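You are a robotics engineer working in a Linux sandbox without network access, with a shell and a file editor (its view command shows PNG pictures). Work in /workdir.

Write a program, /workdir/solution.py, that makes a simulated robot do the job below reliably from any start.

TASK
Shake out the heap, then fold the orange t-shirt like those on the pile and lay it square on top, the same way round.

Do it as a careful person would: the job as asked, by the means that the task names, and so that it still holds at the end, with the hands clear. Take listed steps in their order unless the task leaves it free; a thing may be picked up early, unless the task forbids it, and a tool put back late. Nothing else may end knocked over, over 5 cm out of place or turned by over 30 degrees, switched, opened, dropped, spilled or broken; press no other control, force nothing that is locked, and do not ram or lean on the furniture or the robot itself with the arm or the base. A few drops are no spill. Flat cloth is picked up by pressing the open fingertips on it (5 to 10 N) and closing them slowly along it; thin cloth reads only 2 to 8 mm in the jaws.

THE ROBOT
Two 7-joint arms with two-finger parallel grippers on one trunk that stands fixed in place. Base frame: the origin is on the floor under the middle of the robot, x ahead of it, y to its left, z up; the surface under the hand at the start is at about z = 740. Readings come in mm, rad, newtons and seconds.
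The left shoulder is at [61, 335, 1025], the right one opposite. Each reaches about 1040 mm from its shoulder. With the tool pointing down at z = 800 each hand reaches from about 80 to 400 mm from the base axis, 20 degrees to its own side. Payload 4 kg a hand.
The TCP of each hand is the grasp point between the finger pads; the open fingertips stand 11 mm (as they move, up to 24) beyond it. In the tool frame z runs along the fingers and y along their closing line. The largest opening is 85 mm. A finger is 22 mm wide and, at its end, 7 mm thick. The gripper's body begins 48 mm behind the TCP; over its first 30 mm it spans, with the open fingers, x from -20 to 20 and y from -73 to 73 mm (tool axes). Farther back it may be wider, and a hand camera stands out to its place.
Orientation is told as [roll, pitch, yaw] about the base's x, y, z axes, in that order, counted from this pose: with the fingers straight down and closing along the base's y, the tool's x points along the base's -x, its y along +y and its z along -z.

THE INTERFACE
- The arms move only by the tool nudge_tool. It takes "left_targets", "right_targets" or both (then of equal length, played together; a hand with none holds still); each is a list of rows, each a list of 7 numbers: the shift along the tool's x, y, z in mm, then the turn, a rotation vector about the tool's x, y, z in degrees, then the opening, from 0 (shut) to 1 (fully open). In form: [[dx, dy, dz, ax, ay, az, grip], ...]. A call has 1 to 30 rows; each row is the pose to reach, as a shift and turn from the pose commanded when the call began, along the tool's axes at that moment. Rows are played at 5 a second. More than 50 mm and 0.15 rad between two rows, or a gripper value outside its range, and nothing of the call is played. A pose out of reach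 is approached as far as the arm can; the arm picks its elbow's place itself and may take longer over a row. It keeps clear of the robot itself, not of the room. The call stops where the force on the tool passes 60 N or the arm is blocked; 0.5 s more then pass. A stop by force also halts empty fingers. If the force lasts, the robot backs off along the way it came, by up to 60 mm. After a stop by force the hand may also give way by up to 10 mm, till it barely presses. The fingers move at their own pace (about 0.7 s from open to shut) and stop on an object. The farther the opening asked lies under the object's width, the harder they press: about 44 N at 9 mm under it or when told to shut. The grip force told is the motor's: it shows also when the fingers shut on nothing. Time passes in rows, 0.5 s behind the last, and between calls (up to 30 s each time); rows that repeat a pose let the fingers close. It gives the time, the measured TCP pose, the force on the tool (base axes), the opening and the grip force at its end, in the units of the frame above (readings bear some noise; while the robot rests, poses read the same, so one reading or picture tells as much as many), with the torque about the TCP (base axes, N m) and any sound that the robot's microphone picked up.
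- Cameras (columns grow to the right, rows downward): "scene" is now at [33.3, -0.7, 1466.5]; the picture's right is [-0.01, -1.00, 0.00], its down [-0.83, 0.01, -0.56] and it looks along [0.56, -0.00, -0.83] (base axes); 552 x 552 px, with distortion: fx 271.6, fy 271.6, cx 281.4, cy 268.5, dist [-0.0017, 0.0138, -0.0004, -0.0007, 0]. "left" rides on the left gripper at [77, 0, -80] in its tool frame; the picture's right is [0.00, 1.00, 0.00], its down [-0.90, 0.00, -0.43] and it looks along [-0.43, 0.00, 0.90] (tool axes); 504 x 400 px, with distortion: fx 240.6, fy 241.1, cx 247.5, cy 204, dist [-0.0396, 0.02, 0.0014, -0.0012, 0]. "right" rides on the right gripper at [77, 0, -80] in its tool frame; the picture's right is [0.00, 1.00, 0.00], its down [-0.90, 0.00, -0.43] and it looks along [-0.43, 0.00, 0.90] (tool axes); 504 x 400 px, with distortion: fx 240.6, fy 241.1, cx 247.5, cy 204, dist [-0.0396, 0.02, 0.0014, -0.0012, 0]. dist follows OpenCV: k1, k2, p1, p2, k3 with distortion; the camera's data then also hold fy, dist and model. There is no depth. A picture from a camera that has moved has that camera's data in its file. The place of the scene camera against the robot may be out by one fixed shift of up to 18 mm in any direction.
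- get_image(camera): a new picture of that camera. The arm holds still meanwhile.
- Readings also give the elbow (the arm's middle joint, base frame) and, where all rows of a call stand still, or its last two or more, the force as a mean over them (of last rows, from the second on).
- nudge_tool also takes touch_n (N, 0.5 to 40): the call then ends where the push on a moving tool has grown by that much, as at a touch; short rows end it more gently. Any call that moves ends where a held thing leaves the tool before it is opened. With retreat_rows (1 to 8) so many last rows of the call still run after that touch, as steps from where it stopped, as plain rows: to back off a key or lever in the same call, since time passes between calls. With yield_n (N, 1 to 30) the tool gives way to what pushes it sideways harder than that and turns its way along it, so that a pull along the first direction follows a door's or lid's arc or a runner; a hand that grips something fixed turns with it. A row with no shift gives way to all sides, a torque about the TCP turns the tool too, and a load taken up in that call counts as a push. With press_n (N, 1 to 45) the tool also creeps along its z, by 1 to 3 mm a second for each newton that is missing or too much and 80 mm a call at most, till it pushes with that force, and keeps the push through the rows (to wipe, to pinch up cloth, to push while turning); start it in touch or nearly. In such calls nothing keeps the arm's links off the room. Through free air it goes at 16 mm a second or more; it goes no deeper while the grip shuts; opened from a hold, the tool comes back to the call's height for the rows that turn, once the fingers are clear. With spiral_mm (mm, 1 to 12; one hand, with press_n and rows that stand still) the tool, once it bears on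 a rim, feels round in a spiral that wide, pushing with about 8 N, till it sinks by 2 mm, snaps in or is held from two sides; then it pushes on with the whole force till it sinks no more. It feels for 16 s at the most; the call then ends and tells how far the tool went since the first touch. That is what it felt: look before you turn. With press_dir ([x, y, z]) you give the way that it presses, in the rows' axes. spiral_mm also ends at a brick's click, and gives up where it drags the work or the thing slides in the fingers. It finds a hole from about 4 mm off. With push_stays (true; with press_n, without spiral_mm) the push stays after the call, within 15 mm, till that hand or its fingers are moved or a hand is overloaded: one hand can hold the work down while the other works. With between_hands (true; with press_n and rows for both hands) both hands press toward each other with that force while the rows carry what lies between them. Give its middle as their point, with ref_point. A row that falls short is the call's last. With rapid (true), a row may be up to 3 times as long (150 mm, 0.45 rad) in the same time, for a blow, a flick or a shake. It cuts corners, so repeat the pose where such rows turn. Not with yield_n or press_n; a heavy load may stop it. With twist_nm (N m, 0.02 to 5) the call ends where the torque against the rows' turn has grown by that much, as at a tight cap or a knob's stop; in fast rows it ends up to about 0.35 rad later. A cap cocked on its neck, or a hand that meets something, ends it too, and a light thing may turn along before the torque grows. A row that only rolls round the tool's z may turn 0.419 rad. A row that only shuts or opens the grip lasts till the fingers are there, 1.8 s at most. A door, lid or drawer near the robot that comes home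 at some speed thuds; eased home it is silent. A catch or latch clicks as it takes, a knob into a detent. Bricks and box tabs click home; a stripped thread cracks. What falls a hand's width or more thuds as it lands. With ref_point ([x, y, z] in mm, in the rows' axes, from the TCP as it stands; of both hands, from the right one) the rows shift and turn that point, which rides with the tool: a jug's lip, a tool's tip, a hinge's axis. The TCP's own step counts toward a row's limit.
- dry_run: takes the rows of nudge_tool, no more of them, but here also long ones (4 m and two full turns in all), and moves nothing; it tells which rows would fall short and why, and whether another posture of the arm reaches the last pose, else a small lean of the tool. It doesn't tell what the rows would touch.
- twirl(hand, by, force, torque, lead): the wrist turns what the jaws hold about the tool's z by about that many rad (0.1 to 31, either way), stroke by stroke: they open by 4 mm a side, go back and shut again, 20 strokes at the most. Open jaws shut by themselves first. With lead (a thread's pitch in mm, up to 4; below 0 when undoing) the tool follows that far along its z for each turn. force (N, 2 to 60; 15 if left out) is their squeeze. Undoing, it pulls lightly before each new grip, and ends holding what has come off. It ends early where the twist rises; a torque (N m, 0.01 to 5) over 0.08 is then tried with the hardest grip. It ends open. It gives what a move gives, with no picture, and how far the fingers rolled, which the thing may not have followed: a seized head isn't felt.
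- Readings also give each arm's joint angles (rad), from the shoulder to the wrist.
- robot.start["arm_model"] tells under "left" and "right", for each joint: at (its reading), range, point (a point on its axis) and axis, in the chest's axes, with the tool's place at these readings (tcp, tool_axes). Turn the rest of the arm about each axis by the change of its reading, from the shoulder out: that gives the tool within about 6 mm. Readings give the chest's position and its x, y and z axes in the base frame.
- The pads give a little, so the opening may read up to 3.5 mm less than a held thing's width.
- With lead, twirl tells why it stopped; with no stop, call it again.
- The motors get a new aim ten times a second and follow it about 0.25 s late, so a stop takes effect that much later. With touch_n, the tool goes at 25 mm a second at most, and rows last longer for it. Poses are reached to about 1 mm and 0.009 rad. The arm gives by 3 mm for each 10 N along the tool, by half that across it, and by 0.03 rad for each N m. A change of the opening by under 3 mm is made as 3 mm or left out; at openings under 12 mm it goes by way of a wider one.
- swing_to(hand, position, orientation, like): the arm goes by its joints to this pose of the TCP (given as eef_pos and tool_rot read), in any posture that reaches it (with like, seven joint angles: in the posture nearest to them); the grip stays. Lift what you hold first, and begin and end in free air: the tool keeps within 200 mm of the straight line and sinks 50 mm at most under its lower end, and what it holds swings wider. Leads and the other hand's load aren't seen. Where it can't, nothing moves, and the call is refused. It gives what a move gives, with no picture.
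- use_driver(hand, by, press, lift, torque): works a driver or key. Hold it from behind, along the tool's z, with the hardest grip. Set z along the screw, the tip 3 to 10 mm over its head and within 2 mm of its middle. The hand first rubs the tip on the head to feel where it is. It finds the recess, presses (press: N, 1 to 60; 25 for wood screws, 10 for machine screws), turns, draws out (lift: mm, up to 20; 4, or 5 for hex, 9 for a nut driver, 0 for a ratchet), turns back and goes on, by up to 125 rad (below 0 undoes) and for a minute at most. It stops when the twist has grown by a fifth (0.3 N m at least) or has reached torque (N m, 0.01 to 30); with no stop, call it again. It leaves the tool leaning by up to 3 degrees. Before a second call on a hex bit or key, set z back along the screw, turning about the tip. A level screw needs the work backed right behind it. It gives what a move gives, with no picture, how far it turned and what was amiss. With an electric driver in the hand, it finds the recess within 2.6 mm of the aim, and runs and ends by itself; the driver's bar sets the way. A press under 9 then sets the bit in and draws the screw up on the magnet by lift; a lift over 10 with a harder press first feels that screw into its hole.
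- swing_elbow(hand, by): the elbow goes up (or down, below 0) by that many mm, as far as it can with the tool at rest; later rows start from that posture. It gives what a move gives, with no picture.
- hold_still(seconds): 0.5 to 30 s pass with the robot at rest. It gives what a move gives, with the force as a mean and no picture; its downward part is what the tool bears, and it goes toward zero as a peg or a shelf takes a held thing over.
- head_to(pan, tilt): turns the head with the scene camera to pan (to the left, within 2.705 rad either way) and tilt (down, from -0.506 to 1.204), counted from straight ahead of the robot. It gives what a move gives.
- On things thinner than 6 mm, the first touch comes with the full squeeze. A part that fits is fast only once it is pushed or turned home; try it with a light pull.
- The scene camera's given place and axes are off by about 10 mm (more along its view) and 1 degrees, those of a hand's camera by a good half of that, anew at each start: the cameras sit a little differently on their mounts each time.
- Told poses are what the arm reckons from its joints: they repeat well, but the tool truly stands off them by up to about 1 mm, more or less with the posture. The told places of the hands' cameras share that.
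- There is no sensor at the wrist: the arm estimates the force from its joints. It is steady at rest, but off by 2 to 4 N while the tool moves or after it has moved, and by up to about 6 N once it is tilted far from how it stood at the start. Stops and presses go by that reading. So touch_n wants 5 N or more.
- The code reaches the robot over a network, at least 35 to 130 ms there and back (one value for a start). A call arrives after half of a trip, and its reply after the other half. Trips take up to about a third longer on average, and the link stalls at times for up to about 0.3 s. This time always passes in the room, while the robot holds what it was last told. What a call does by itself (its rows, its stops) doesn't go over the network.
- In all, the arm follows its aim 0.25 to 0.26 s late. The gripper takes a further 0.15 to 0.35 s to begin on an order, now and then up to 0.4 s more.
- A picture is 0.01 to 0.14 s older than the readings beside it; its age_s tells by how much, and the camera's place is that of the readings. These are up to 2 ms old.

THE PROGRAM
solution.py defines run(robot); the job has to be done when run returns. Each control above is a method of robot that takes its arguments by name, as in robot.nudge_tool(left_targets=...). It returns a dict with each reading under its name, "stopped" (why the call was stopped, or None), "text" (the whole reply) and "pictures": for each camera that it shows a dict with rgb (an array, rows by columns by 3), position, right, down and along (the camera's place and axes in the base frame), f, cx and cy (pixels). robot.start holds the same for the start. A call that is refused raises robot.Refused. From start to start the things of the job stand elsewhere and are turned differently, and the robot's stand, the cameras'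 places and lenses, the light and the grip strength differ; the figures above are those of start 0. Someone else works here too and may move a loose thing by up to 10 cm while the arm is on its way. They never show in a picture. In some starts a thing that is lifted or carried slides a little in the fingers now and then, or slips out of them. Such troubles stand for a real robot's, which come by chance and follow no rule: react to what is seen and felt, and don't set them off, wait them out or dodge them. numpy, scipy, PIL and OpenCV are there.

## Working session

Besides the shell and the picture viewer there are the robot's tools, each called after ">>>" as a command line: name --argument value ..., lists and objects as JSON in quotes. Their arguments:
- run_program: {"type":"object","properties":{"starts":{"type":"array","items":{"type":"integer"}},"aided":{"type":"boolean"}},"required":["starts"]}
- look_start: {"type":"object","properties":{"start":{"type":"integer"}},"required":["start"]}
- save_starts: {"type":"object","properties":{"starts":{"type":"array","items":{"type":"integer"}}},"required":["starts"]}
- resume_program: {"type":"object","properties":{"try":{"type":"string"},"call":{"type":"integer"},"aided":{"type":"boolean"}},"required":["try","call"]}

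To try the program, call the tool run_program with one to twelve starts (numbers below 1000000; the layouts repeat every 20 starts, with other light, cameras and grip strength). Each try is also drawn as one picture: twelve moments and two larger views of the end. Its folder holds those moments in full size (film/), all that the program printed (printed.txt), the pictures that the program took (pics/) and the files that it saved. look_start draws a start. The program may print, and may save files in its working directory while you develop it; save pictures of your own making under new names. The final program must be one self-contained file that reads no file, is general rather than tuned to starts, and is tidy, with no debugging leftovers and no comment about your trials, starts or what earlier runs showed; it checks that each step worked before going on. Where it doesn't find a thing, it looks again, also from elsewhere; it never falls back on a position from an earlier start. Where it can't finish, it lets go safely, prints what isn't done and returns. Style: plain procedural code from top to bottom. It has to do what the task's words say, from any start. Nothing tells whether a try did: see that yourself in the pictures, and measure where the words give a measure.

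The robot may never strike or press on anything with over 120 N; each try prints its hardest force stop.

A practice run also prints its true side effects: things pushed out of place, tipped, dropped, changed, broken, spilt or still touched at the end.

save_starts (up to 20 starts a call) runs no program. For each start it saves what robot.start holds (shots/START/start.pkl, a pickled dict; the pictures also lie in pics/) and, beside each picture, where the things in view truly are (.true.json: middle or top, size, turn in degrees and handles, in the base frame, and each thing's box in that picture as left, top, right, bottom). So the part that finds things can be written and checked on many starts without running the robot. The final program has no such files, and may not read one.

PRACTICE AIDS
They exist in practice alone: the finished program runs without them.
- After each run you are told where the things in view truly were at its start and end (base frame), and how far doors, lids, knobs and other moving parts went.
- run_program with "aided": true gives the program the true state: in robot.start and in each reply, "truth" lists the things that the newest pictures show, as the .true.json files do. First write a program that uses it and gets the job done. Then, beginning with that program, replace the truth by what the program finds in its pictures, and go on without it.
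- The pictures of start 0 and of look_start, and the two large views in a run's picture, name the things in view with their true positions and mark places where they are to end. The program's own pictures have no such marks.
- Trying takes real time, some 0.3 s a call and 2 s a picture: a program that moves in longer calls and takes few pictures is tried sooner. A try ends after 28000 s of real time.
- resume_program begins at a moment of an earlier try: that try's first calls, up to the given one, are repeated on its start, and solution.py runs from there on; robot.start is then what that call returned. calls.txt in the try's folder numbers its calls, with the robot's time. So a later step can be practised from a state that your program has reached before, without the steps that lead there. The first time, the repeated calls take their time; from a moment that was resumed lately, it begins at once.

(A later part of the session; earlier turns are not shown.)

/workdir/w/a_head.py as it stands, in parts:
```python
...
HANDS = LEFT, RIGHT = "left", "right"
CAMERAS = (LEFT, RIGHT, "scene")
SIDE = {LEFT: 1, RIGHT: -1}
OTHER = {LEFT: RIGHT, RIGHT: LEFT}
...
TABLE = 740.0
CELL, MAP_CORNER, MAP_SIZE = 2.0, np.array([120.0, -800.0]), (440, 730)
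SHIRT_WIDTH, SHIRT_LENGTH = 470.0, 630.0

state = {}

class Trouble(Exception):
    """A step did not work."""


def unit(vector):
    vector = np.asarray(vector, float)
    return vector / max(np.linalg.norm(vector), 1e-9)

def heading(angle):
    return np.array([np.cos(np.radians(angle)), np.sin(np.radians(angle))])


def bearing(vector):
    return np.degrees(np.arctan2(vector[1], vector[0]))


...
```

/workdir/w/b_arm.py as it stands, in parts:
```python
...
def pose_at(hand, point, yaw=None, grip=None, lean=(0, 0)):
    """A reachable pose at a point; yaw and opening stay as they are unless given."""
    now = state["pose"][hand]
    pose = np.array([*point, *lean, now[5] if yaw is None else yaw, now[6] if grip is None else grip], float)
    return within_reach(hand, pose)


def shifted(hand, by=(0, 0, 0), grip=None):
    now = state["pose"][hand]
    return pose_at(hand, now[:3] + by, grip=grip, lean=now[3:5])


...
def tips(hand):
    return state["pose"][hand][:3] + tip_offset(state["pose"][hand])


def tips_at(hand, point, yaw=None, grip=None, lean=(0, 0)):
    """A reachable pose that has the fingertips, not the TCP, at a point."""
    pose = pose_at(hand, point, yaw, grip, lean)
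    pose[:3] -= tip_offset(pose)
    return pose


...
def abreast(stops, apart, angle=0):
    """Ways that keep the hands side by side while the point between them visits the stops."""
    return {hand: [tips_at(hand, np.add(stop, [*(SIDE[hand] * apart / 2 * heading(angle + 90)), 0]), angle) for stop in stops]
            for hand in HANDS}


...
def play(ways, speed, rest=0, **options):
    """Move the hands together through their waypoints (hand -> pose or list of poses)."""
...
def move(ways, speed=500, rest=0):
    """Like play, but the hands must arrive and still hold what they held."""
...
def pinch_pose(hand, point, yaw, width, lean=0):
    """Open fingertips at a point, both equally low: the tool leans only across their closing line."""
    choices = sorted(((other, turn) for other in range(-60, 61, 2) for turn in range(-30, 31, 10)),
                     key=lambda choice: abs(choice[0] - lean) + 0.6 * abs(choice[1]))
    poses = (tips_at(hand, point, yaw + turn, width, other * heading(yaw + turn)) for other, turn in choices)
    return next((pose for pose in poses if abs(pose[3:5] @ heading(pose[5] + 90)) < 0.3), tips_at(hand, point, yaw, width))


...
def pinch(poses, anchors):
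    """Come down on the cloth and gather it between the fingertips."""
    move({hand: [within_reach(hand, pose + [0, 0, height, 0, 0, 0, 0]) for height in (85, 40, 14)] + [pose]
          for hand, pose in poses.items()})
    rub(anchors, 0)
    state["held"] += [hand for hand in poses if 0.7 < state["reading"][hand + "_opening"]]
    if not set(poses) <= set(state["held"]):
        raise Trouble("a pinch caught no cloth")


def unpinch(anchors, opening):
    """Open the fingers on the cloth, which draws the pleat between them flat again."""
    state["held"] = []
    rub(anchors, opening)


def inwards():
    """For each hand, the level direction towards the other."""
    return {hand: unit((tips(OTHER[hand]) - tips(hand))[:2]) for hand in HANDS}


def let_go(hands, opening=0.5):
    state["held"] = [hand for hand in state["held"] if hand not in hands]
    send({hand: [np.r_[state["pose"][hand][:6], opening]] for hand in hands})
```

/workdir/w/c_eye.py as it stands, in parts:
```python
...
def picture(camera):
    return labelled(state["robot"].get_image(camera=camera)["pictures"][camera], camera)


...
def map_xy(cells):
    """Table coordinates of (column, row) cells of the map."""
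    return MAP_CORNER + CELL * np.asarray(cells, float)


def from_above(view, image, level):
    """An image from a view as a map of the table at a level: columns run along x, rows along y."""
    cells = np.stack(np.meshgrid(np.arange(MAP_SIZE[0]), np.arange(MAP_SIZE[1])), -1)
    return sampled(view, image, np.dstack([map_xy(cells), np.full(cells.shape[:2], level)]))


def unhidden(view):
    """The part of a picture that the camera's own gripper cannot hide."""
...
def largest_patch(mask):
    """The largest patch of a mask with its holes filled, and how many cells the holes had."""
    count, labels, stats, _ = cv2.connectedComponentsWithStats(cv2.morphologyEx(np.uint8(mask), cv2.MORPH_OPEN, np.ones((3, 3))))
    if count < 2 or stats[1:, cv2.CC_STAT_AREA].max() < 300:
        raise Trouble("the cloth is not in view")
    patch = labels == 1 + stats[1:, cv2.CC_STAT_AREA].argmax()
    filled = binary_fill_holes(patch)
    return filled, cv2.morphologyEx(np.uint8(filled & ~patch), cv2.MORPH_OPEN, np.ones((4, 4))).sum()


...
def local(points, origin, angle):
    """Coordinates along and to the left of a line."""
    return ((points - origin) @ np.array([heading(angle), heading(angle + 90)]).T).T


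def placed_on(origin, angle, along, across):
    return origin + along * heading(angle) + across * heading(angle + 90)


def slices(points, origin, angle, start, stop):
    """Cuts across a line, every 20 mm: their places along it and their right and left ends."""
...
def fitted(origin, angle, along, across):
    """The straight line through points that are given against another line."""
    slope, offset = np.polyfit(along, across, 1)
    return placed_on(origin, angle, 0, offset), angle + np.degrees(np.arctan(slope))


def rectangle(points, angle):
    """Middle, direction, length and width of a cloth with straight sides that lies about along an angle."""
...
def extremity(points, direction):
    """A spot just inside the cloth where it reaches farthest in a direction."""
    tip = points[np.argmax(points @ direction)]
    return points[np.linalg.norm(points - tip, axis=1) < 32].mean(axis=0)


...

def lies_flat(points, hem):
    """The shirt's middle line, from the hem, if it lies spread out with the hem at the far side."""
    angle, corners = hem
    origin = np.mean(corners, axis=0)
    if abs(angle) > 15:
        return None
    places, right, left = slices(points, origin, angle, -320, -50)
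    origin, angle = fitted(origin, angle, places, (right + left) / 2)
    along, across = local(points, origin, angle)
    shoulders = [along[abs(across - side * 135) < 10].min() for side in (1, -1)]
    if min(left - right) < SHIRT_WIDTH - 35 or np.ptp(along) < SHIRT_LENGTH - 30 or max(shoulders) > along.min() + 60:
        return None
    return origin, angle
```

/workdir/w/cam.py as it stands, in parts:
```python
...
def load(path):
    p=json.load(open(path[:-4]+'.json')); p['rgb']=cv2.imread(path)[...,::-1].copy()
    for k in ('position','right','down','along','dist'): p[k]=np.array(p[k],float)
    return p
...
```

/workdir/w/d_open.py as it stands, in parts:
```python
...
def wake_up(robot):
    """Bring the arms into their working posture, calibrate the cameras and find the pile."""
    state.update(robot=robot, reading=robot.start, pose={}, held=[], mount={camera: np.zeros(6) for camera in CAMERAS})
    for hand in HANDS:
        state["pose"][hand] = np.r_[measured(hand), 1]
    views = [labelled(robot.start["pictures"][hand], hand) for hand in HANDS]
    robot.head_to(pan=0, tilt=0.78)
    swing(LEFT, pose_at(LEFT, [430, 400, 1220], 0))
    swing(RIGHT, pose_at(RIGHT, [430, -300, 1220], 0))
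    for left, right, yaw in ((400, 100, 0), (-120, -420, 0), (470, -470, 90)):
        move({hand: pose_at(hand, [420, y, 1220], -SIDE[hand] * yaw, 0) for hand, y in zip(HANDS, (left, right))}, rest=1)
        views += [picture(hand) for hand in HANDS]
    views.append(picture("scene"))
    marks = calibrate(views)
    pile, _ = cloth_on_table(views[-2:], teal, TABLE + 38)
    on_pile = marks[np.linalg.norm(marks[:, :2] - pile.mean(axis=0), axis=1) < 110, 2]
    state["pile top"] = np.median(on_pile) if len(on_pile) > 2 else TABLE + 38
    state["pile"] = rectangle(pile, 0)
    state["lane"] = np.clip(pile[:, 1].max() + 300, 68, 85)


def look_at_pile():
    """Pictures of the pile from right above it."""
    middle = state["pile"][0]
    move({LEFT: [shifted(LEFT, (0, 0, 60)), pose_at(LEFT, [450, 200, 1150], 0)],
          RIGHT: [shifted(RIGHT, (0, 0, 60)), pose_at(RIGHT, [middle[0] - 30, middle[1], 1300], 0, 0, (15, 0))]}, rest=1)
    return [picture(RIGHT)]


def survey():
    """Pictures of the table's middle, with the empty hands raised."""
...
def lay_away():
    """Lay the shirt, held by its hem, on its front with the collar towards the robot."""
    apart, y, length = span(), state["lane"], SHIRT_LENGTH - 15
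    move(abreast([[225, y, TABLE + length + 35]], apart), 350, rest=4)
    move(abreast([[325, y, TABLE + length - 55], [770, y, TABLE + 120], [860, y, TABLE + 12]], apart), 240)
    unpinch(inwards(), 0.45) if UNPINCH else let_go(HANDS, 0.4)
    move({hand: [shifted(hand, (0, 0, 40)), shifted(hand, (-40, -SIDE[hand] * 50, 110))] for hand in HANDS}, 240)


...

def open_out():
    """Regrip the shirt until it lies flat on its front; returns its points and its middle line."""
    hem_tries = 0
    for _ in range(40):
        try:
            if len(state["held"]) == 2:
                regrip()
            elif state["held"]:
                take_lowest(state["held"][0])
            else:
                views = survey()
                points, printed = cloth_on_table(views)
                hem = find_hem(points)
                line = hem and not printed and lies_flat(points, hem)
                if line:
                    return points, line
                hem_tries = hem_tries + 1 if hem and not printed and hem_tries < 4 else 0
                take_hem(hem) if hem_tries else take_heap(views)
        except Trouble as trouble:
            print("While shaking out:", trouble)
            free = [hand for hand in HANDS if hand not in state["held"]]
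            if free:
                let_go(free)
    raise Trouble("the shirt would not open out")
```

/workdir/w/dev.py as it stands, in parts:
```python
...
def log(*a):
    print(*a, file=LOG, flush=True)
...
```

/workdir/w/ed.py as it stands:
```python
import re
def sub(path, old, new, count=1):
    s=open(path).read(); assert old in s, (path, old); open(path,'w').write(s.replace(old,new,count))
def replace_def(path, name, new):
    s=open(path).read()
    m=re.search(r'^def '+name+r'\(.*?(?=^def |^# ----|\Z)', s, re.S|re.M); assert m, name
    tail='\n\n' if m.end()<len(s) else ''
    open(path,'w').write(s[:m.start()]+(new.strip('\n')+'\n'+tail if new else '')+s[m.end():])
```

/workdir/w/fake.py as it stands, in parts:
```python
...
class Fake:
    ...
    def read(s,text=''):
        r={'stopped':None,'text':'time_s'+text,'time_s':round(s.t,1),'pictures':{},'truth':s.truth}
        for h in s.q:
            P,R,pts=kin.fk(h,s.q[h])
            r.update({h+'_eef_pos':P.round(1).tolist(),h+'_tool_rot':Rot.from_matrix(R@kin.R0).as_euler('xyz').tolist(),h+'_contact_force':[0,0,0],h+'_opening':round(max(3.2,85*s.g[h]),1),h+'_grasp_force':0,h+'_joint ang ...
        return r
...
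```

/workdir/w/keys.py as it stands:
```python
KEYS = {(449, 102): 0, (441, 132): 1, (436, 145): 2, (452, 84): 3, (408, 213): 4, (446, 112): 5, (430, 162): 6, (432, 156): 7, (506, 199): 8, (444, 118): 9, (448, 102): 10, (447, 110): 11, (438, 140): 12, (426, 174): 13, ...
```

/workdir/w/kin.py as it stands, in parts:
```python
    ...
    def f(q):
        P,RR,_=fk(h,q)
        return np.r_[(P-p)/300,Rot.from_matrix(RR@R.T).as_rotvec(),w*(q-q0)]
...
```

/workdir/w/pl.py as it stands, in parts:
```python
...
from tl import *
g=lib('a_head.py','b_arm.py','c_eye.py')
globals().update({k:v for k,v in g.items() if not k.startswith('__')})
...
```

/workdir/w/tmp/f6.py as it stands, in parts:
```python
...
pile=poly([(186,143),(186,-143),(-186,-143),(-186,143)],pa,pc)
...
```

```bash
cd /workdir/w; mkdir -p old; cp e_fold.py old/e_fold_009.py; cp d_open.py old/d_open_009.py; cp v1.py old/v1_009.py
cat > e_fold.py <<'E'


# ---------------------------------------------------------------- folding

def lying():
    """The points of the shirt as it lies on the table."""
    return cloth_on_table(survey(), level=TABLE + 8, agreement=0.9)[0]


def attempt(step, points, *details):
    """Do a step that begins with a pinch. After a miss, look again and pinch deeper."""
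    for deeper in (0, 7, 14):
        try:
            return step(points, deeper, *details)
        except Missed:
            let_go(HANDS)
            points = lying()
    raise Trouble("the cloth could not be pinched")


def take_edge(poses, anchors, detours):
    """Pinch, coming from above by way of points that lie to the side by the detours."""
    move({hand: pose + [*detours.get(hand, (0, 0)), 170, 0, 0, 0, 0] for hand, pose in poses.items()})
    pinch(poses, anchors)


def carry_over(ends, heights, leans):
    """Carry the pinched cloth through an arc to where the fingertips are to end."""
    ways = {}
    for hand, end in ends.items():
        start, lean = tips(hand), state["pose"][hand][3:5]
        ways[hand] = [tips_at(hand, start + (end - start) * (1 - np.cos(np.pi * share)) / 2 + [0, 0, heights[hand] * np.sin(np.pi * share)],
                              lean=lean + (leans.get(hand, lean) - lean) * share) for share in (0.2, 0.4, 0.6, 0.8, 1)]
    move(ways, 210)


def draw_in(direction, spare):
    """Draw the held flap on until the head camera shows that its fold has nothing to spare for either hand."""
    for _ in range(3):
        left_over = spare(points_of(covered([picture("scene")], orange, TABLE + 14)))
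        dev(f"spare {left_over}")
        if max(left_over.values()) < 4:
            return
        move({hand: shifted(hand, [*(np.clip(1.8 * more, 0, 60) * direction), 0]) for hand, more in left_over.items()}, 120, rest=1)


def drop_flap(hands, direction):
    let_go(hands, 0.3)
    move({hand: [shifted(hand, [*(SWEEP * direction), height]) for height in (10, 90)] for hand in hands}, 240)


def fold_line(points, hand):
    """Where a hand's side of the shirt is to fold. The strip narrows towards the hem, which is to lie hidden."""
    width = state["pile"][3]
    if hand == LEFT:
        neck, angle = middle_line(points)
        return placed_on(neck, angle, 0, width / 2), angle - TAPER
    shoulder, angle = left_edge(points)
    return placed_on(shoulder, angle, 0, -width), angle + 2 * TAPER


def fold_side(points, deeper, far):
    """Turn one side of the shirt over. The far hand takes the hem, the other the sleeve."""
    near, side = OTHER[far], SIDE[far]
    line = origin, angle = fold_line(points, far)
    outward = side * heading(angle + 90)
    along, across = local(points, origin, angle) * [[1], [side]]
    hip = along[abs(across - 50) < 15].max() - 38
    cuff = points[np.argmax(np.where(abs(along - 150) < 35, across, -np.inf))]
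    spots = {far: placed_on(origin, angle, hip, side * (across[abs(along - hip) < 8].max() - 15 - deeper)),
             near: points[np.linalg.norm(points - cuff, axis=1) < 36].mean(axis=0) - (2 + deeper) * outward}
    take_edge({far: pinch_pose(far, [*spots[far], TABLE + 10], angle, 0.5, 28),
               near: pinch_pose(near, [*spots[near], TABLE + 14], angle + side * 90, 0.5, 26)},
              {far: -outward, near: heading(angle)}, {near: -150 * outward})
    ends, heights = {}, {}
    for hand, pull, allowance, height in ((far, 4, 18, 18), (near, -4, 85, 28)):
        place, reach = local(tips(hand)[:2], origin, angle) * [1, side]
        ends[hand] = np.r_[placed_on(origin, angle, place + pull, side * (allowance - reach)), TABLE + height]
        heights[hand] = 0.75 * reach
    carry_over(ends, heights, {near: END_LEAN * outward})

    def spare(seen):
        trend = np.polyfit(STATIONS, beyond(seen, *line, side), 1)
        dev(f"held edge {beyond(seen, *line, side)}")
        return {near: np.polyval(trend, 150), far: np.polyval(trend, hip)}

    draw_in(-outward, spare)
    drop_flap(HANDS, -outward)
    return line


def tuck_sleeve(points, deeper, hand, line):
    """Turn in the end of a sleeve that sticks out of a side fold; tells whether there was one."""
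    outward = SIDE[hand] * heading(line[1] + 90)
    along, across = local(points, *line) * [[1], [SIDE[hand]]]
    overhang = across[along < 330].max() - beyond(points, *line, SIDE[hand])[:2].mean()
    if overhang < 22:
        return False
    spot = extremity(points[along < 330], outward) - deeper * outward
    take_edge({hand: pinch_pose(hand, [*spot, TABLE + 14], line[1], 0.36)}, {hand: -outward}, {})
    carry_over({hand: np.r_[spot - (2 * overhang + 60) * outward, TABLE + 45]}, {hand: 50}, {})
    drop_flap([hand], -outward)
    return True


def fold_across(points, deeper):
    """Turn the hem over onto the back, so that the packet is as long as the pile."""
    middle, angle, length, width = rectangle(points, 0)
    along, across = local(points, middle, angle)
    crease = state["pile"][2] + 6 - length / 2
    poses = {}
    for hand, side in SIDE.items():
        hem = along[abs(across - side * (width / 2 - 45)) < 15].max() - 22 - deeper
        edge = (side * across[abs(along - hem) < 8]).max() - 24
        poses[hand] = pinch_pose(hand, [*placed_on(middle, angle, hem, side * edge), TABLE + 16], angle, 0.5)
    take_edge(poses, {hand: -SIDE[hand] * heading(angle + 90) for hand in HANDS}, {})
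    reaches = {hand: local(tips(hand)[:2], middle, angle)[0] - crease for hand in HANDS}
    carry_over({hand: np.r_[placed_on(tips(hand)[:2], angle, 85 - 2 * reach, SIDE[hand]), TABLE + 35] for hand, reach in reaches.items()},
               {hand: 0.66 * reach for hand, reach in reaches.items()}, dict.fromkeys(HANDS, np.zeros(2)))

    def spare(seen):
        along, across = local(seen, middle, angle)
        return dict.fromkeys(HANDS, along[abs(across) < 90].max(initial=crease) - crease)

    draw_in(-heading(angle), spare)
    drop_flap(HANDS, -heading(angle))


def fold_up():
    """Fold the flat shirt into a packet of the pile's size, checking each fold; returns its points."""
    points = lying()
    for hand in HANDS:
        line = attempt(fold_side, points, hand)
        points = lying()
        if attempt(tuck_sleeve, points, hand, line):
            points = lying()
        dev(f"edge {hand} {beyond(points, *line, SIDE[hand])}")
        if abs(beyond(points, *line, SIDE[hand])).max() > STRAIGHT:
            raise Trouble("a side fold is crooked")
    attempt(fold_across, points)
    points = lying()
    if abs(np.subtract(rectangle(points, 0)[2:], state["pile"][2:])).max() > STRAIGHT:
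        raise Trouble("the packet is not the size of the pile")
    return points


# ---------------------------------------------------------------- stacking

def take_crease(points, deeper):
    """Pinch the packet near both ends of its crease; returns where the fingers hold it, its direction and length."""
    middle, angle, length, width = rectangle(points, 0)
    along, across = local(points, middle, angle)
    poses = {}
    for hand, side in SIDE.items():
        y = side * (width / 2 - 36)
        spot = placed_on(middle, angle, along[abs(across - y) < 12].max() - 15 - deeper, y)
        lean = -8 * heading(angle) - 22 * (hand == LEFT) * heading(angle + 90)
        poses[hand] = tips_at(hand, [*spot, TABLE + 12], angle - side * 90, 0.6, lean)
    take_edge(poses, dict.fromkeys(HANDS, -heading(angle)), {hand: (0, 30 * side) for hand, side in SIDE.items()})
    return {hand: local(tips(hand)[:2], middle, angle) for hand in HANDS}, angle, length


def stack(points):
    """Lift the packet by its crease and lay it on the pile, collar first, which turns its front up."""
    state["pile"] = middle, angle, _, _ = rectangle(cloth_on_table(look_at_pile(), teal, state["pile top"])[0], state["pile"][1])
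    grips, turned, length = attempt(take_crease, points)
    drops = {hand: length / 2 + grips[hand][0] for hand in HANDS}
    move({hand: [shifted(hand, [*(-back * heading(turned)), up]) for back, up in
                 ((0, 50), (30, 190), (60, drops[hand] + state["pile top"] - TABLE + 50))] for hand in HANDS}, 240, rest=2)
    dev("strip hangs")
    leans = {LEFT: (0, -30), RIGHT: (0, -np.clip((-460 - middle[1]) / 4, 0, 20))}

    def over_pile(hand, along, height):
        spot = placed_on(middle, angle, along - 4, grips[hand][1] + SIDE[hand])
        return tips_at(hand, [*spot, state["pile top"] + height], angle - SIDE[hand] * 90, lean=leans[hand])

    move({hand: over_pile(hand, length / 2 + 5, drops[hand] + 40) for hand in HANDS}, 220, rest=5)
    dev("over pile")
    move({hand: [over_pile(hand, length / 2 - 15, drops[hand] - 15)]
          + [over_pile(hand, short - grips[hand][0], height) for short, height in ((60, 65), (12, 32), (0, 22))] for hand in HANDS}, 160)
    let_go(HANDS, 0.3)
    back = -30 * heading(angle)
    move({hand: [shifted(hand, [*back, 2]), shifted(hand, [*back, 45]), shifted(hand, (70, 0, 110))] for hand in HANDS}, 150)


def faults():
    """What is wrong with the shirt on the pile."""
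    middle, angle, length, width = state["pile"]
    points, printed = cloth_on_table(look_at_pile(), level=state["pile top"] + 20)
    along, across = local(points, middle, angle)
    overhang = np.array([along.max(), -along.min(), across.max(), -across.min()]) - np.repeat([length, width], 2) / 2
    dev(f"overhang {overhang} fill {len(points) * CELL ** 2 / (np.ptp(along) * np.ptp(across)):.2f} printed {printed}")
    found = []
    if not printed:
        found.append("its front is not on top")
    if abs(overhang).max() > 25 or max(abs(overhang[:2].sum()), abs(overhang[2:].sum())) > 25:
        found.append("it does not match the edges of the pile")
    return found


def step_back():
    """Put down whatever the hands hold and raise them."""
    if state["held"]:
        play({hand: [tips_at(hand, [520, state["lane"] + SIDE[hand] * 120, height]) for height in (max(tips(hand)[2], 1150), TABLE + 100)]
              for hand in state["held"]}, 250)
    let_go(HANDS)
    play({hand: shifted(hand, (0, 0, max(0, 1050 - state["pose"][hand][2]))) for hand in HANDS}, 240)


def run(robot):
    wake_up(robot)
    for _ in range(ROUNDS):
        try:
            open_out()
            stack(fold_up())
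            amiss = faults()
        except Trouble as trouble:
            amiss = [str(trouble)]
        if not amiss:
            print("The shirt is folded and lies on the pile.")
            return
        print("Not done:", "; ".join(amiss))
    step_back()
E
python - <<'E'
from ed import *
sub('a_head.py','''    """A step did not work."""
''','''    """A step did not work."""


class Missed(Trouble):
    """A pinch caught no cloth."""
''')
sub('a_head.py','SHIRT_WIDTH, SHIRT_LENGTH = 470.0, 630.0\n','SHIRT_WIDTH, SHIRT_LENGTH = 470.0, 630.0\nSTATIONS = (90, 350, 540)  # shoulder, waist and hip, counted from the collar\n')
sub('b_arm.py','raise Trouble("a pinch caught no cloth")','raise Missed("a pinch caught no cloth")')
replace_def('c_eye.py','cloth_on_table','''def covered(views, colour, level, agreement=0.5):
    """The map cells that have a colour in more than a share of the views."""
    seen = votes = 0
    for view in views:
        weight = np.float32(unhidden(view)) * (3 if view["camera"] in HANDS else 1)
        seen = seen + from_above(view, weight, level)
        votes = votes + from_above(view, weight * colour(view), level)
    return cv2.morphologyEx(np.uint8(votes > agreement * seen + 1e-3), cv2.MORPH_OPEN, np.ones((3, 3)))


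def points_of(cells):
    return map_xy(np.argwhere(cells)[:, ::-1])


def cloth_on_table(views, colour=orange, level=TABLE + 4, agreement=0.5):
    """The points that a cloth covers, and whether its print shows."""
    patch, holes = largest_patch(covered(views, colour, level, agreement))
    return points_of(patch), holes * CELL ** 2 > 3000
''')
sub('c_eye.py','cv2.connectedComponentsWithStats(cv2.morphologyEx(np.uint8(mask), cv2.MORPH_OPEN, np.ones((3, 3))))','cv2.connectedComponentsWithStats(cv2.morphologyEx(mask, cv2.MORPH_OPEN, np.ones((3, 3))))')
replace_def('c_eye.py','lies_flat','''def lies_flat(points, hem):
    """Whether the shirt lies spread out with its hem at the far side."""
    angle, corners = hem
    if abs(angle) > 15:
        return False
    origin = np.mean(corners, axis=0)
    places, right, left = slices(points, origin, angle, -320, -50)
    along, across = local(points, *fitted(origin, angle, places, (right + left) / 2))
    shoulders = [along[abs(across - side * 135) < 10].min() for side in (1, -1)]
    return min(left - right) > SHIRT_WIDTH - 35 and np.ptp(along) > SHIRT_LENGTH - 30 and max(shoulders) < along.min() + 60


def collar_offset(points, origin, angle, most):
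    """How far the collar, at the cloth's rear end, lies left of a line: the outline is mirrored about it."""
    along, across = local(points, origin, angle)
    places, reach = np.arange(-140, 141, 2), np.arange(2, 112, 4)
    outline = [along[abs(across - place) < 3].min(initial=along.min() + 60) for place in places]

    def lopsided(offset):
        gap = np.interp(offset + reach, places, outline) - np.interp(offset - reach, places, outline)
        return abs(gap - reach * (gap @ reach) / (reach @ reach)).mean()

    return min(range(-most, most + 1, 2), key=lopsided)


def middle_line(points):
    """The line from the collar of the flat shirt down the middle of its back."""
    origin = np.array([points[:, 0].min(), 0])
    places, right, left = slices(points, origin, 0, 300, 600)
    origin, angle = fitted(origin, 0, places, (right + left) / 2)
    neck = placed_on(origin, angle, local(points, origin, angle)[0].min(), collar_offset(points, origin, angle, 14))
    return neck, bearing(placed_on(origin, angle, 450, 0) - neck)


def beyond(points, origin, angle, side):
    """How far a side of the shirt lies outside a line from its shoulder, at each of the stations."""
    along, across = local(points, origin, angle) * [[1], [side]]
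    return np.array([np.median([across[(abs(along - station - step) < 4) & (across < 130)].max(initial=-130)
                                for step in range(-30, 31, 15)]) for station in STATIONS])


def left_edge(points):
    """The line of the shirt's folded left side, from the level of its collar."""
    origin = points[points[:, 0].argmin()] + [0, 140]
    return fitted(origin, 0, STATIONS, beyond(points, origin, 0, 1))
''')
sub('d_open.py','''    """Regrip the shirt until it lies flat on its front; returns its points and its middle line."""''','''    """Regrip the shirt until it lies flat on its front."""''')
sub('d_open.py','''                line = hem and not printed and lies_flat(points, hem)
                if line:
                    return points, line
''','''                if hem and not printed and lies_flat(points, hem):
                    return cloth_on_table(views, level=TABLE + 8, agreement=0.9)[0]
''')
sub('d_open.py','until it lies flat on its front."""','until it lies flat on its front; returns its points."""')
sub('e_fold.py','''def fold_up():''','def fold_up(points):')
sub('e_fold.py','''returns its points."""
    points = lying()
''','''returns its points."""
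''')
sub('e_fold.py','''            open_out()
            stack(fold_up())
''','''            stack(fold_up(open_out()))
''')
sub('d_open.py','''    move(abreast([[225, y, TABLE + length + 35]], apart), 350, rest=4)
    move(abreast([[325, y, TABLE + length - 55], [770, y, TABLE + 120], [860, y, TABLE + 12]], apart), 240)
    unpinch(inwards(), 0.45) if UNPINCH else let_go(HANDS, 0.4)
''','''    move(abreast([[LAY[0], y, TABLE + length + LAY[1]]], apart), 350, rest=4)
    move(abreast([[LAY[2], y, TABLE + length - 55], [LAY[3] - 90, y, TABLE + 120], [LAY[3], y, TABLE + 12]], apart), 240)
    unpinch(inwards(), 0.45)
''')
sub('d_open.py','[middle[0] - 30, middle[1], 1300], 0, 0, (15, 0)','[middle[0] - 85, middle[1], 1290], 0, 0, (14, 0)')
E
cat > v1.py <<'E'

TRACED = "wake_up calibrate look_at_pile survey shake take_heap take_end take_lowest hold_up take_apex lay_towards take_hem lay_sideways lay_away fold_line fold_side draw_in tuck_sleeve fold_across take_crease stack faults pinch unpinch let_go find_hem lies_flat rectangle cloth_on_table step_back"
TIME_CAP, ROUNDS, STRAIGHT = 330, 1, 60
def dev(what):
    log("  DEV", what)
    for c in {"strip hangs": ["scene"], "over pile": ["scene"]}.get(what, []):
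        picture(c)
    if what.startswith("overhang"):
        print(what)
        c = state["pile"][0]
        move({LEFT: pose_at(LEFT, [c[0], c[1] + 380, 930], -90, 0, (0, -60)), RIGHT: pose_at(RIGHT, [c[0] - 60, c[1], 1150], 0, 0, (12, 0))})
        for c in CAMERAS: picture(c)
def vary(robot):
    global END_LEAN, SWEEP, TAPER, LAY
    k = KEYS.get(tuple(np.round(robot.start["left_eef_pos"][:2]).astype(int)), -1)
    n = {0: 0, 4: 1, 8: 2, 9: 3, 12: 4, 13: 5, 14: 6, 15: 7, 16: 8, 17: 9, 18: 10, 19: 11}.get(k, 0)
    END_LEAN = (26, 55)[n % 2]
    SWEEP = (15, 15, 40)[n % 3]
    TAPER = (0.9, 1.6)[n // 2 % 2]
    LAY = ((225, 35, 325, 860), (205, 25, 335, 870), (225, 20, 365, 885))[n // 4]
    print("variant", k, END_LEAN, SWEEP, TAPER, LAY); log("variant", k, END_LEAN, SWEEP, TAPER, LAY)
E
./mk a_head.py b_arm.py c_eye.py d_open.py e_fold.py keys.py v1.py dev.py; cat tmp/dry.sh; ls; cat fake.py 2>/dev/null | head -90
```

```text
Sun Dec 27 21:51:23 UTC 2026
cd /workdir/w/tmp; grep -E "^($1) " piles.txt | while read k p; do echo "== $k"; python3 f6.py $k "$p" >/dev/null; grep -B1 -E "!!|EXC" log.txt | grep -v "^--" | sed -E 's/F\[[^]]*\] o[0-9.]+ g[0-9]+//g; s/\] J \[.*//; s/ rows.*//' | cut -c1-130 | paste - - | grep -v fold_side | head -${2:-5}; done
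a_head.py
b_arm.py
c_eye.py
cam.py
d_open.py
dev.py
e1.py
e2.py
e3.py
e4.py
e5.py
e_fold.py
ed.py
fake.py
keys.py
kin.py
lib0.py
lib1.py
lib2.py
m0.png
m1.png
m2.png
m3.png
mk
old
pl.py
seq.py
sheet.py
t.png
t1.py
t2.png
t2.py
t3.py
t4.py
tl.py
tmp
v1.py
"""kinematic stand-in for the robot, to check rows before a real try"""
import sys,os,numpy as np,pickle
sys.path.insert(0,'/workdir/w')
import kin
from scipy.spatial.transform import Rotation as Rot
class Fake:
    class Refused(Exception): pass
    def __init__(s,start=0,q=None,truth=None,verbose=False):
        d=pickle.load(open(f'/workdir/shots/{start}/start.pkl','rb')); s.d=d; s.t=0; s.truth=truth; s.verbose=verbose
        s.q={h:np.array(d[h+'_joint angles'] if q is None else q[h],float) for h in ('left','right')}
        s.cmd={h:kin.fk(h,s.q[h])[:2] for h in s.q}; s.g={h:1.0 for h in s.q}
        s.start=dict(d,**s.read()); s.start['pictures']=d['pictures']; s.pic=None
    def read(s,text=''):
        r={'stopped':None,'text':'time_s'+text,'time_s':round(s.t,1),'pictures':{},'truth':s.truth}
        for h in s.q:
            P,R,pts=kin.fk(h,s.q[h])
            r.update({h+'_eef_pos':P.round(1).tolist(),h+'_tool_rot':Rot.from_matrix(R@kin.R0).as_euler('xyz').tolist(),h+'_contact_force':[0,0,0],h+'_opening':round(max(3.2,85*s.g[h]),1),h+'_grasp_force':0,h+'_joint angles':s.q[h].round(2).tolist(),h+'_elbow':pts[3].round().tolist()})
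        return r
    def caps(s,h):
        P,R,pts=kin.fk(h,s.q[h])
        return [('upper',pts[1],pts[3],55),('fore',pts[3],pts[5],50),('wrist',pts[5],P-150*R[:,2],46),('grip',P-140*R[:,2],P-60*R[:,2],45),('jaw',P-60*R[:,2]-55*R[:,1],P-60*R[:,2]+55*R[:,1],20),('cam',P-80*R[:,2]+77*R[:,0],P-160*R[:,2]+60*R[:,0],25)]
    def gap(s):
        t=np.linspace(0,1,12)[:,None]; best=(1e9,)
        A,B=s.caps('left'),s.caps('right')
        H=[('head',np.array([0,0,700.]),np.array([20,0,1480.]),40)]
        for X,Y in ((A,B),(A,H),(B,H)):
            for n,a,b,r in X:
                for m,c,d,k in Y:
                    g=np.linalg.norm((a+t*(b-a))[:,None]-(c+t*(d-c))[None],axis=2).min()-r-k
                    if g<best[0]: best=(round(g),n,m)
        return best
    def nudge_tool(s,left_targets=None,right_targets=None,rapid=False,**kw):
        T={h:t for h,t in (('left',left_targets),('right',right_targets)) if t}; text=''
        n=len(next(iter(T.values()))); assert n<=30
        base=dict(s.cmd); worst=(1e9,); wall=0
        for i in range(n):
            for h,t in T.items():
                P0,R0=base[h]; P=P0+R0@t[i][:3]; R=R0@Rot.from_rotvec(t[i][3:6],degrees=True).as_matrix()
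                dp=np.linalg.norm(P-s.cmd[h][0]); da=Rot.from_matrix(R@s.cmd[h][1].T).magnitude()
                assert dp<=(150 if rapid else 50) and da<=(0.45 if rapid else 0.15),(dp,da,i)
                s.cmd[h]=(P,R); s.g[h]=t[i][6]
                q=kin.track(h,s.q[h],P,R,its=8)
                if np.linalg.norm(kin.fk(h,q)[0]-P)>3:
                    q,e,a,_=kin.ik(h,P,R,q)
                    if e>4: text+=f'\n{h} short row {i} by {e:.0f} {q.round(2)}'
                if np.abs(q-s.q[h]).max()>0.9: text+=f'\n{h} jump row {i} {q.round(2)}'
                s.q[h]=q
            worst=min(worst,s.gap()); wall=min(wall,kin.fk('right',s.q['right'])[2][3:6,1].min())
        if worst[0]<25: text+=f'\ngap {worst}'
        if wall<-540: text+=f'\nwall {wall:.0f}'
        s.t+=0.2*n+0.7
        return s.read(text)
    def swing_to(s,hand,position,orientation,like):
        R=Rot.from_euler('xyz',orientation).as_matrix()@kin.R0
        s.q[hand],e,a,_=kin.ik(hand,np.array(position),R,np.array(like)); s.cmd[hand]=(np.array(position),R); s.t+=7
        return s.read()
    def head_to(s,**k): return s.read()
    def hold_still(s,**k): return s.read()
    def swing_elbow(s,**k): return s.read()
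    def get_image(s,camera):
        r=s.read(); r['pictures']={camera:s.pic(camera) if s.pic else s.d['pictures'][camera]}; return r
```

```bash
cd /workdir/w; cat tmp/f6.py; cat tmp/piles.txt | head -20; cat > tmp/f7.py <<'E'
import sys,os; sys.path.insert(0,'/workdir/w'); os.chdir('/workdir/w/tmp')
import numpy as np,json,glob
from fake import Fake
from tl import view
run,k=sys.argv[1],int(sys.argv[2])
G={}; exec(open('/workdir/solution.py').read(),G); state=G['state']
A=[(f,json.load(open(f[:-4]+'.json'))) for f in sorted(glob.glob(f'/workdir/runs/{run}_start{k}/c*.png'))]
H=[i for i,(f,j) in enumerate(A) if 'hold_up' in j['who']][-1]
S=[view(f) for f,j in A[H:] if j['who'][-1:]==['survey']]
PL=[view(f) for f,j in A[H:] if j['who'][-1:]==['look_at_pile']]
r=Fake(k); G['vary'](r); spy=G['Spy'](r)
state.update(robot=spy,reading=r.start,pose={},held=[],mount={c:np.array(x) for c,x in S[0]['mount'].items()})
for h in G['HANDS']: state['pose'][h]=np.r_[G['measured'](h),1]
G['swing']('left',G['pose_at']('left',[430,400,1220],0)); G['swing']('right',G['pose_at']('right',[430,-300,1220],0))
state['pile top']=779; state['pile']=G['rectangle'](G['cloth_on_table'](PL[:1],G['teal'],779)[0],0) if PL else (np.array([450.,-450]),0,352,274); state['lane']=75
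n=[0]; sv=G['survey']; lp=G['look_at_pile']
def survey():
    sv(); n[0]+=3; return S[n[0]-3:n[0]]
def look():
    lp(); return [PL.pop(0)]
G['survey']=survey; G['look_at_pile']=look
pic=G['picture']; G['picture']=lambda c: S[min(n[0]+2,len(S)-1)] if c=='scene' else pic(c)
G['STRAIGHT']=99
G['stack'](G['fold_up'](G['lying']())); print(G['faults']())
E
python tmp/f7.py 009 8; grep -v shot tmp/log.txt | sed -E 's/F\[[^]]*\] o[0-9.]+ g[0-9]+//g; s/ J\[.*//; s/\] J \[.*//' | cut -c1-200
```

```text
import sys; sys.path[:0]=['/workdir','/workdir/w']
import fake, solution as S, numpy as np, cv2, traceback
k=int(sys.argv[1])
r=fake.Fake(k); S.vary(r); S.TIME_CAP=1e9
spy=S.Spy(r)
def poly(p,ang=0,o=(0,0)):
    p=np.array(p,float); p=np.array([S.placed_on(np.array(o,float),ang,a,b) for a,b in p])
    m=np.zeros(S.MAP_SIZE[::-1],np.uint8); cv2.fillPoly(m,[np.int32((p-S.MAP_CORNER)/2)],1)
    return S.map_xy(np.argwhere(m)[:,::-1])
import json
T=[t for t in json.load(open(f'/workdir/shots/{k}/pics/000_scene.true.json')) if 'teal' in t['name']][0] if False else None
pc,pa=eval(sys.argv[2])
pile=poly([(186,143),(186,-143),(-186,-143),(-186,143)],pa,pc)
Q=[]
def cot(views,colour=None,level=0,agreement=0):
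    if colour is S.teal: return pile,True
    return Q.pop(0),False
S.cloth_on_table=cot
S.calibrate=lambda v: np.zeros((1,3))
AIR=[]
S.cloth_in_air=lambda x,top: AIR.pop(0)
def step(name,f,*a):
    S.log('=====',name)
    try: return f(*a)
    except Exception as e: S.log('EXC',traceback.format_exc()[-700:])
step('wake',S.wake_up,spy); lane=S.state['lane']
Q.append(poly([(100,100),(100,-100),(-100,-120),(-100,100)],0,(445,-30)))
v=step('survey',S.survey); step('heap',S.take_heap,v)
for i in range(2):
    AIR.append((np.array([[0,700.],[0,0]]),False))
    h=S.state['held'][0]; side=-S.SIDE[h]
    Q.append(poly([(50,100),(50,-100),(-50,-120),(-50,100)],0,(480,lane+side*40)))
    step('lowest',S.take_lowest,h)
    AIR.append((np.array([[0,1000.],[0,1400]]),False))
    step('hold_up',S.hold_up)
    if i==0: S.let_go(S.state['held'][:1],0.6)
Q.append(poly([(50,100),(50,-100),(-50,-120),(-50,100)],0,(620,100)))
step('apex',S.take_apex,'left',420,100)
AIR.append((np.array([[0,1000.],[0,1400]]),False))
step('hold_up',S.hold_up)
S.move(S.abreast([[660,0,1410]],660))
step('towards',S.lay_towards,560,20)
step('survey',S.survey)
step('hem',S.take_hem,(8,[np.array([700.,lane+230]),np.array([760.,lane-230])]))
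AIR.append((np.array([[0,1000.],[0,1400]]),False))
step('hold_up',S.hold_up)
S.move(S.abreast([[660,0,1410]],700))
step('turn',S.lay_sideways,510,0)
step('survey',S.survey)
step('hem',S.take_hem,(-90,[np.array([800.,lane-190]),np.array([330.,lane-190])]))
AIR.append((np.array([[0,1000.],[0,1400]]),False))
step('hold_up',S.hold_up)
S.move(S.abreast([[660,0,1410]],420))
step('away',S.lay_away)
step('survey',S.survey)
L=[(0,230),(-420,235),(-430,290),(-560,285),(-625,100)]
Rr=[(a,-b) for a,b in L[::-1]]
o=(860,lane)
flat=poly(L+Rr,0,o)
Q.append(poly([(0,140),(-610,140),(-625,100)]+Rr,0,o)); Q.append(poly([(0,140),(-610,140),(-625,100),(-625,-100),(-610,-140),(0,-140)],0,o))
p=step('sides',S.fold_sides,flat,(np.array(o,float),0))
Q.append(poly([(-625,140),(-265,140),(-265,-140),(-625,-140)],0,o) if S.MODE=='G' else poly([(-265,140),(90,140),(90,-140),(-265,-140)],0,o))
p=step('across',S.fold_across,p)
step('stack',S.stack,p)
Q.append(pile);Q.append(pile)
step('faults',S.faults)
step('pat',S.dev,'pat')
S.LOG.close()
0 (468,-407),9
1 (409,-481),-8
2 (423,-502),-9
3 (493,-452),10
4 (485,-545),3
5 (429,-512),1
6 (483,-487),12
7 (497,-506),-6
8 (506,-469),-4
10 (481,-508),1
11 (450,-528),6
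12 (394,-401),4
13 (447,-470),10
14 (470,-463),-12
15 (476,-522),-2
16 (504,-395),-11
18 (496,-471),-16
19 (484,-431),19
variant -1 26 15 0.9 (225, 35, 325, 860)
overhang [ 2.8 -9.3 12.2 24.4] fill 0.81 printed True
['it does not match the edges of the pile']
variant -1 26 15 0.9 (225, 35, 325, 860)
#1 [7|0]  |l [430, 400, 1220, 1, 0, 0]  |r [485, -244, 1051, 0, 0, 180]  swing_to
#2 [14|0]  |l [430, 400, 1220, 1, 0, 0]  |r [430, -300, 1220, 1, 0, 0]  swing_to
  < cloth_on_table = (<20577 pts [ 322. -614.]..[ 682. -324.]>, True)
  < rectangle = ([ 503.4 -468.6], -3.9, 348.9, 269.1)
#3 [15.7|0] survey |l [480, 225, 1280, 25, 0, 0]  |r [480, -75, 1280, 25, 0, 0]  rows 5
  < cloth_on_table = (<77886 pts [ 218. -204.]..[898. 356.]>, False)
  > fold_side(<77886 pts [ 218. -204.]..[898. 356.]>, 0, left)
  < fold_line = ([217.6 213. ], -1.3)
#6 [18.2|0] fold_side |l [837, 299, 944, 28, -1, -1]  |r [350, 187, 948, 1, 26, 89]  rows 9
  > pinch({left: [837.  299.1 774.2  28.   -0.6  -1.3   0.5], right: [353.1 337.2 778.2   0.6  26.   88.7   0.5]}, {left: [-0. -1.], right: [ 1. -0.]})
#7 [19.9|0] pinch<fold_side |l [837, 299, 774, 28, -1, -1]  |r [353, 337, 778, 1, 26, 89]  rows 5
#8 [22.6|0] pinch<fold_side |l [837, 278, 774, 28, -1, -1]  |r [374, 337, 778, 1, 26, 89]  rows 10
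#9 [25.3|1] fold_side |l [838, 138, 785, 28, -1, -1]  |r [366, 166, 795, 1, 26, 89]  rows 10
  DEV held edge [-33.    0.8  17.3]
  DEV spare {'right': np.float64(-24.881688630965048), 'left': np.float64(27.871867151286004)}
#10 [26.8|1] draw_in<fold_side |l [836, 88, 785, 28, -1, -1]  |r [366, 166, 795, 1, 26, 89]  rows 4
  DEV held edge [-33.    0.8  17.3]
  DEV spare {'right': np.float64(-24.881688630965048), 'left': np.float64(27.871867151286004)}
#11 [28.3|1] draw_in<fold_side |l [835, 38, 785, 28, -1, -1]  |r [366, 166, 795, 1, 26, 89]  rows 4
  DEV held edge [-33.    0.8  17.3]
  DEV spare {'right': np.float64(-24.881688630965048), 'left': np.float64(27.871867151286004)}
#12 [29.8|1] draw_in<fold_side |l [834, -12, 785, 30, -2, -1]  |r [366, 166, 795, 1, 26, 89]  rows 4
#13 [30.7|1] let_go<fold_side |l [834, -12, 785, 30, -2, -1]  |r [366, 166, 795, 1, 26, 89]  rows 1
#14 [32.0|1] fold_side |l [834, -27, 875, 33, -3, -1]  |r [366, 151, 885, 1, 26, 89]  rows 3
  < fold_side = ([217.6 213. ], -1.3)
#15 [35.1|1] survey |l [480, 225, 1280, 25, 0, 0]  |r [480, -75, 1280, 25, 0, 0]  rows 12
      !! ["gap (0, 'upper', 'cam')"
  < cloth_on_table = (<59354 pts [ 220. -206.]..[900. 216.]>, False)
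  < tuck_sleeve = False
  DEV edge left [-33.   -5.2  14.4]
  > fold_side(<59354 pts [ 220. -206.]..[900. 216.]>, 0, right)
  < fold_line = ([242.8 -97.3], 6.7)
#18 [37.6|1] fold_side |l [422, -40, 948, 3, -26, -83]  |r [863, -138, 944, 28, 3, 7]  rows 9
  > pinch({right: [ 862.6 -137.8  774.2   27.8    3.2    6.7    0.5], left: [ 439.9 -188.6  778.2    3.   -25.8  -83.3    0.5]}, {right: [-0.1  1. ], left: [1.  0.1]})
#19 [39.3|1] pinch<fold_side |l [440, -189, 778, 3, -26, -83]  |r [863, -138, 774, 28, 3, 7]  rows 5
#20 [42.0|1] pinch<fold_side |l [461, -186, 778, 3, -26, -83]  |r [860, -117, 774, 28, 3, 7]  rows 10
#21 [44.7|1] fold_side |l [440, -44, 795, 3, -26, -83]  |r [842, 45, 785, 34, 6, 7]  rows 10
  DEV held edge [19.7 30.5 35.3]
  DEV spare {'left': np.float64(22.314952900403814), 'right': np.float64(38.44905474884523)}
#22 [46.2|1] draw_in<fold_side |l [436, -4, 795, 3, -26, -83]  |r [836, 104, 785, 38, 8, 7]  rows 4
  DEV held edge [19.7 30.5 35.3]
  DEV spare {'left': np.float64(22.314952900403814), 'right': np.float64(38.44905474884523)}
#23 [47.7|1] draw_in<fold_side |l [431, 36, 795, 3, -26, -83]  |r [829, 164, 785, 43, 12, 7]  rows 4
  DEV held edge [19.7 30.5 35.3]
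  DEV spare {'left': np.float64(22.314952900403814), 'right': np.float64(38.44905474884523)}
#24 [49.2|1] draw_in<fold_side |l [426, 76, 795, 3, -26, -83]  |r [822, 224, 785, 51, 17, 7]  rows 4
      !! ["gap (15, 'cam', 'fore')"
#25 [50.1|1] let_go<fold_side |l [426, 76, 795, 3, -26, -83]  |r [822, 224, 785, 51, 17, 7]  rows 1
      !! ["gap (15, 'cam', 'fore')"
#26 [51.4|1] fold_side |l [425, 91, 885, 3, -26, -83]  |r [820, 239, 875, 52, 19, 7]  rows 3
      !! ["gap (4, 'cam', 'fore')"
  < fold_side = ([242.8 -97.3], 6.7)
#27 [54.5|2] survey |l [480, 225, 1280, 25, 0, 0]  |r [480, -75, 1280, 25, 0, 0]  rows 12
      !! ["gap (-9, 'cam', 'fore')"
  < cloth_on_table = (<47059 pts [ 220. -108.]..[902. 218.]>, False)
  < tuck_sleeve = False
  DEV edge right [19.9 29.8 34.2]
  < rectangle = ([559.3  55.8], 4.7, 685.4, 290.3)
#30 [56.4|2] fold_across |l [872, 181, 950, 24, 2, 5]  |r [874, -37, 950, 34, 3, 5]  rows 6
  > pinch({left: [872.1 180.7 780.2  23.9   2.    4.7   0.5], right: [874.4 -36.9 780.   34.1   2.9   4.7   0.5]}, {left: [ 0.1 -1. ], right: [-0.1  1. ]})
#31 [58.1|2] pinch<fold_across |l [872, 181, 780, 24, 2, 5]  |r [874, -37, 780, 34, 3, 5]  rows 5
#32 [60.8|2] pinch<fold_across |l [874, 160, 780, 24, 2, 5]  |r [873, -16, 780, 34, 3, 5]  rows 10
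#33 [65.5|2] fold_across |l [341, 117, 800, 0, 0, 5]  |r [366, -58, 800, 0, 0, 5]  rows 20
  DEV spare {'left': np.float64(0.0), 'right': np.float64(0.0)}
#34 [66.4|2] let_go<fold_across |l [341, 117, 800, 0, 0, 5]  |r [366, -58, 800, 0, 0, 5]  rows 1
#35 [67.7|2] fold_across |l [326, 116, 890, 0, 0, 5]  |r [351, -59, 890, 0, 0, 5]  rows 3
#36 [69.6|2] survey |l [480, 225, 1280, 25, 0, 0]  |r [480, -75, 1280, 25, 0, 0]  rows 6
  < cloth_on_table = (<21787 pts [ 216. -112.]..[540. 194.]>, False)
  < rectangle = ([378.5  40.2], 4.5, 326.3, 296.8)
#39 [71.7|2] look_at_pile<stack |l [450, 200, 1150, 0, 0, 0]  |r [418, -469, 1290, 14, 0, 0]  rows 7
  < cloth_on_table = (<20577 pts [ 322. -614.]..[ 682. -324.]>, True)
  < rectangle = ([ 503.4 -468.6], -3.9, 348.9, 269.1)
  < rectangle = ([378.5  40.2], 4.5, 326.3, 296.8)
#41 [74.2|2] take_crease<stack |l [520, 191, 949, -6, -23, -86]  |r [521, -91, 946, -8, -1, 94]  rows 9
  > pinch({left: [520.  161.3 778.7  -6.3 -22.6 -85.5   0.6], right: [520.7 -61.4 776.2  -8.   -0.6  94.5   0.6]}, {left: [-1.  -0.1], right: [-1.  -0.1]})
#42 [75.7|2] pinch<take_crease |l [520, 161, 779, -6, -23, -86]  |r [521, -61, 776, -8, -1, 94]  rows 4
#43 [78.4|2] pinch<take_crease |l [495, 159, 779, -6, -23, -86]  |r [495, -63, 776, -8, -1, 94]  rows 10
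  < take_crease = ({left: [121.4 110.8], right: [ 104.9 -112.4]}, 4.5, 326.3)
#44 [81.3|3] stack |l [435, 155, 1152, -6, -23, -86]  |r [436, -68, 1133, -8, -1, 94]  rows 11
  DEV strip hangs
#45 [85.6|3] stack |l [663, -354, 1125, 25, -58, -94]  |r [656, -594, 1112, 8, -6, 86]  rows 18
      !! ['wall -563'
  DEV over pile
#46 [89.3|3] stack |l [385, -346, 828, 0, -30, -94]  |r [387, -575, 826, 0, -2, 86]  rows 15
      !! ['wall -580'
#47 [90.2|3] let_go<stack |l [385, -346, 828, 0, -30, -94]  |r [387, -575, 826, 0, -2, 86]  rows 1
      !! ['wall -563'
#48 [92.5|3] stack |l [455, -346, 938, 0, -30, -94]  |r [457, -575, 936, 0, -2, 86]  rows 8
      !! ['wall -563'
#49 [95.4|3] look_at_pile<faults |l [450, 200, 1150, 0, 0, 0]  |r [418, -469, 1290, 14, 0, 0]  rows 11
      !! ['wall -563'
  < cloth_on_table = (<21205 pts [ 340. -634.]..[ 678. -312.]>, True)
  DEV overhang [ 2.8 -9.3 12.2 24.4] fill 0.81 printed True
#51 [98.3|3] faults |l [503, -89, 930, 0, -60, -90]  |r [444, -469, 1150, 12, 0, 0]  rows 11
  < faults = (it does not match the edges of the pile)
```

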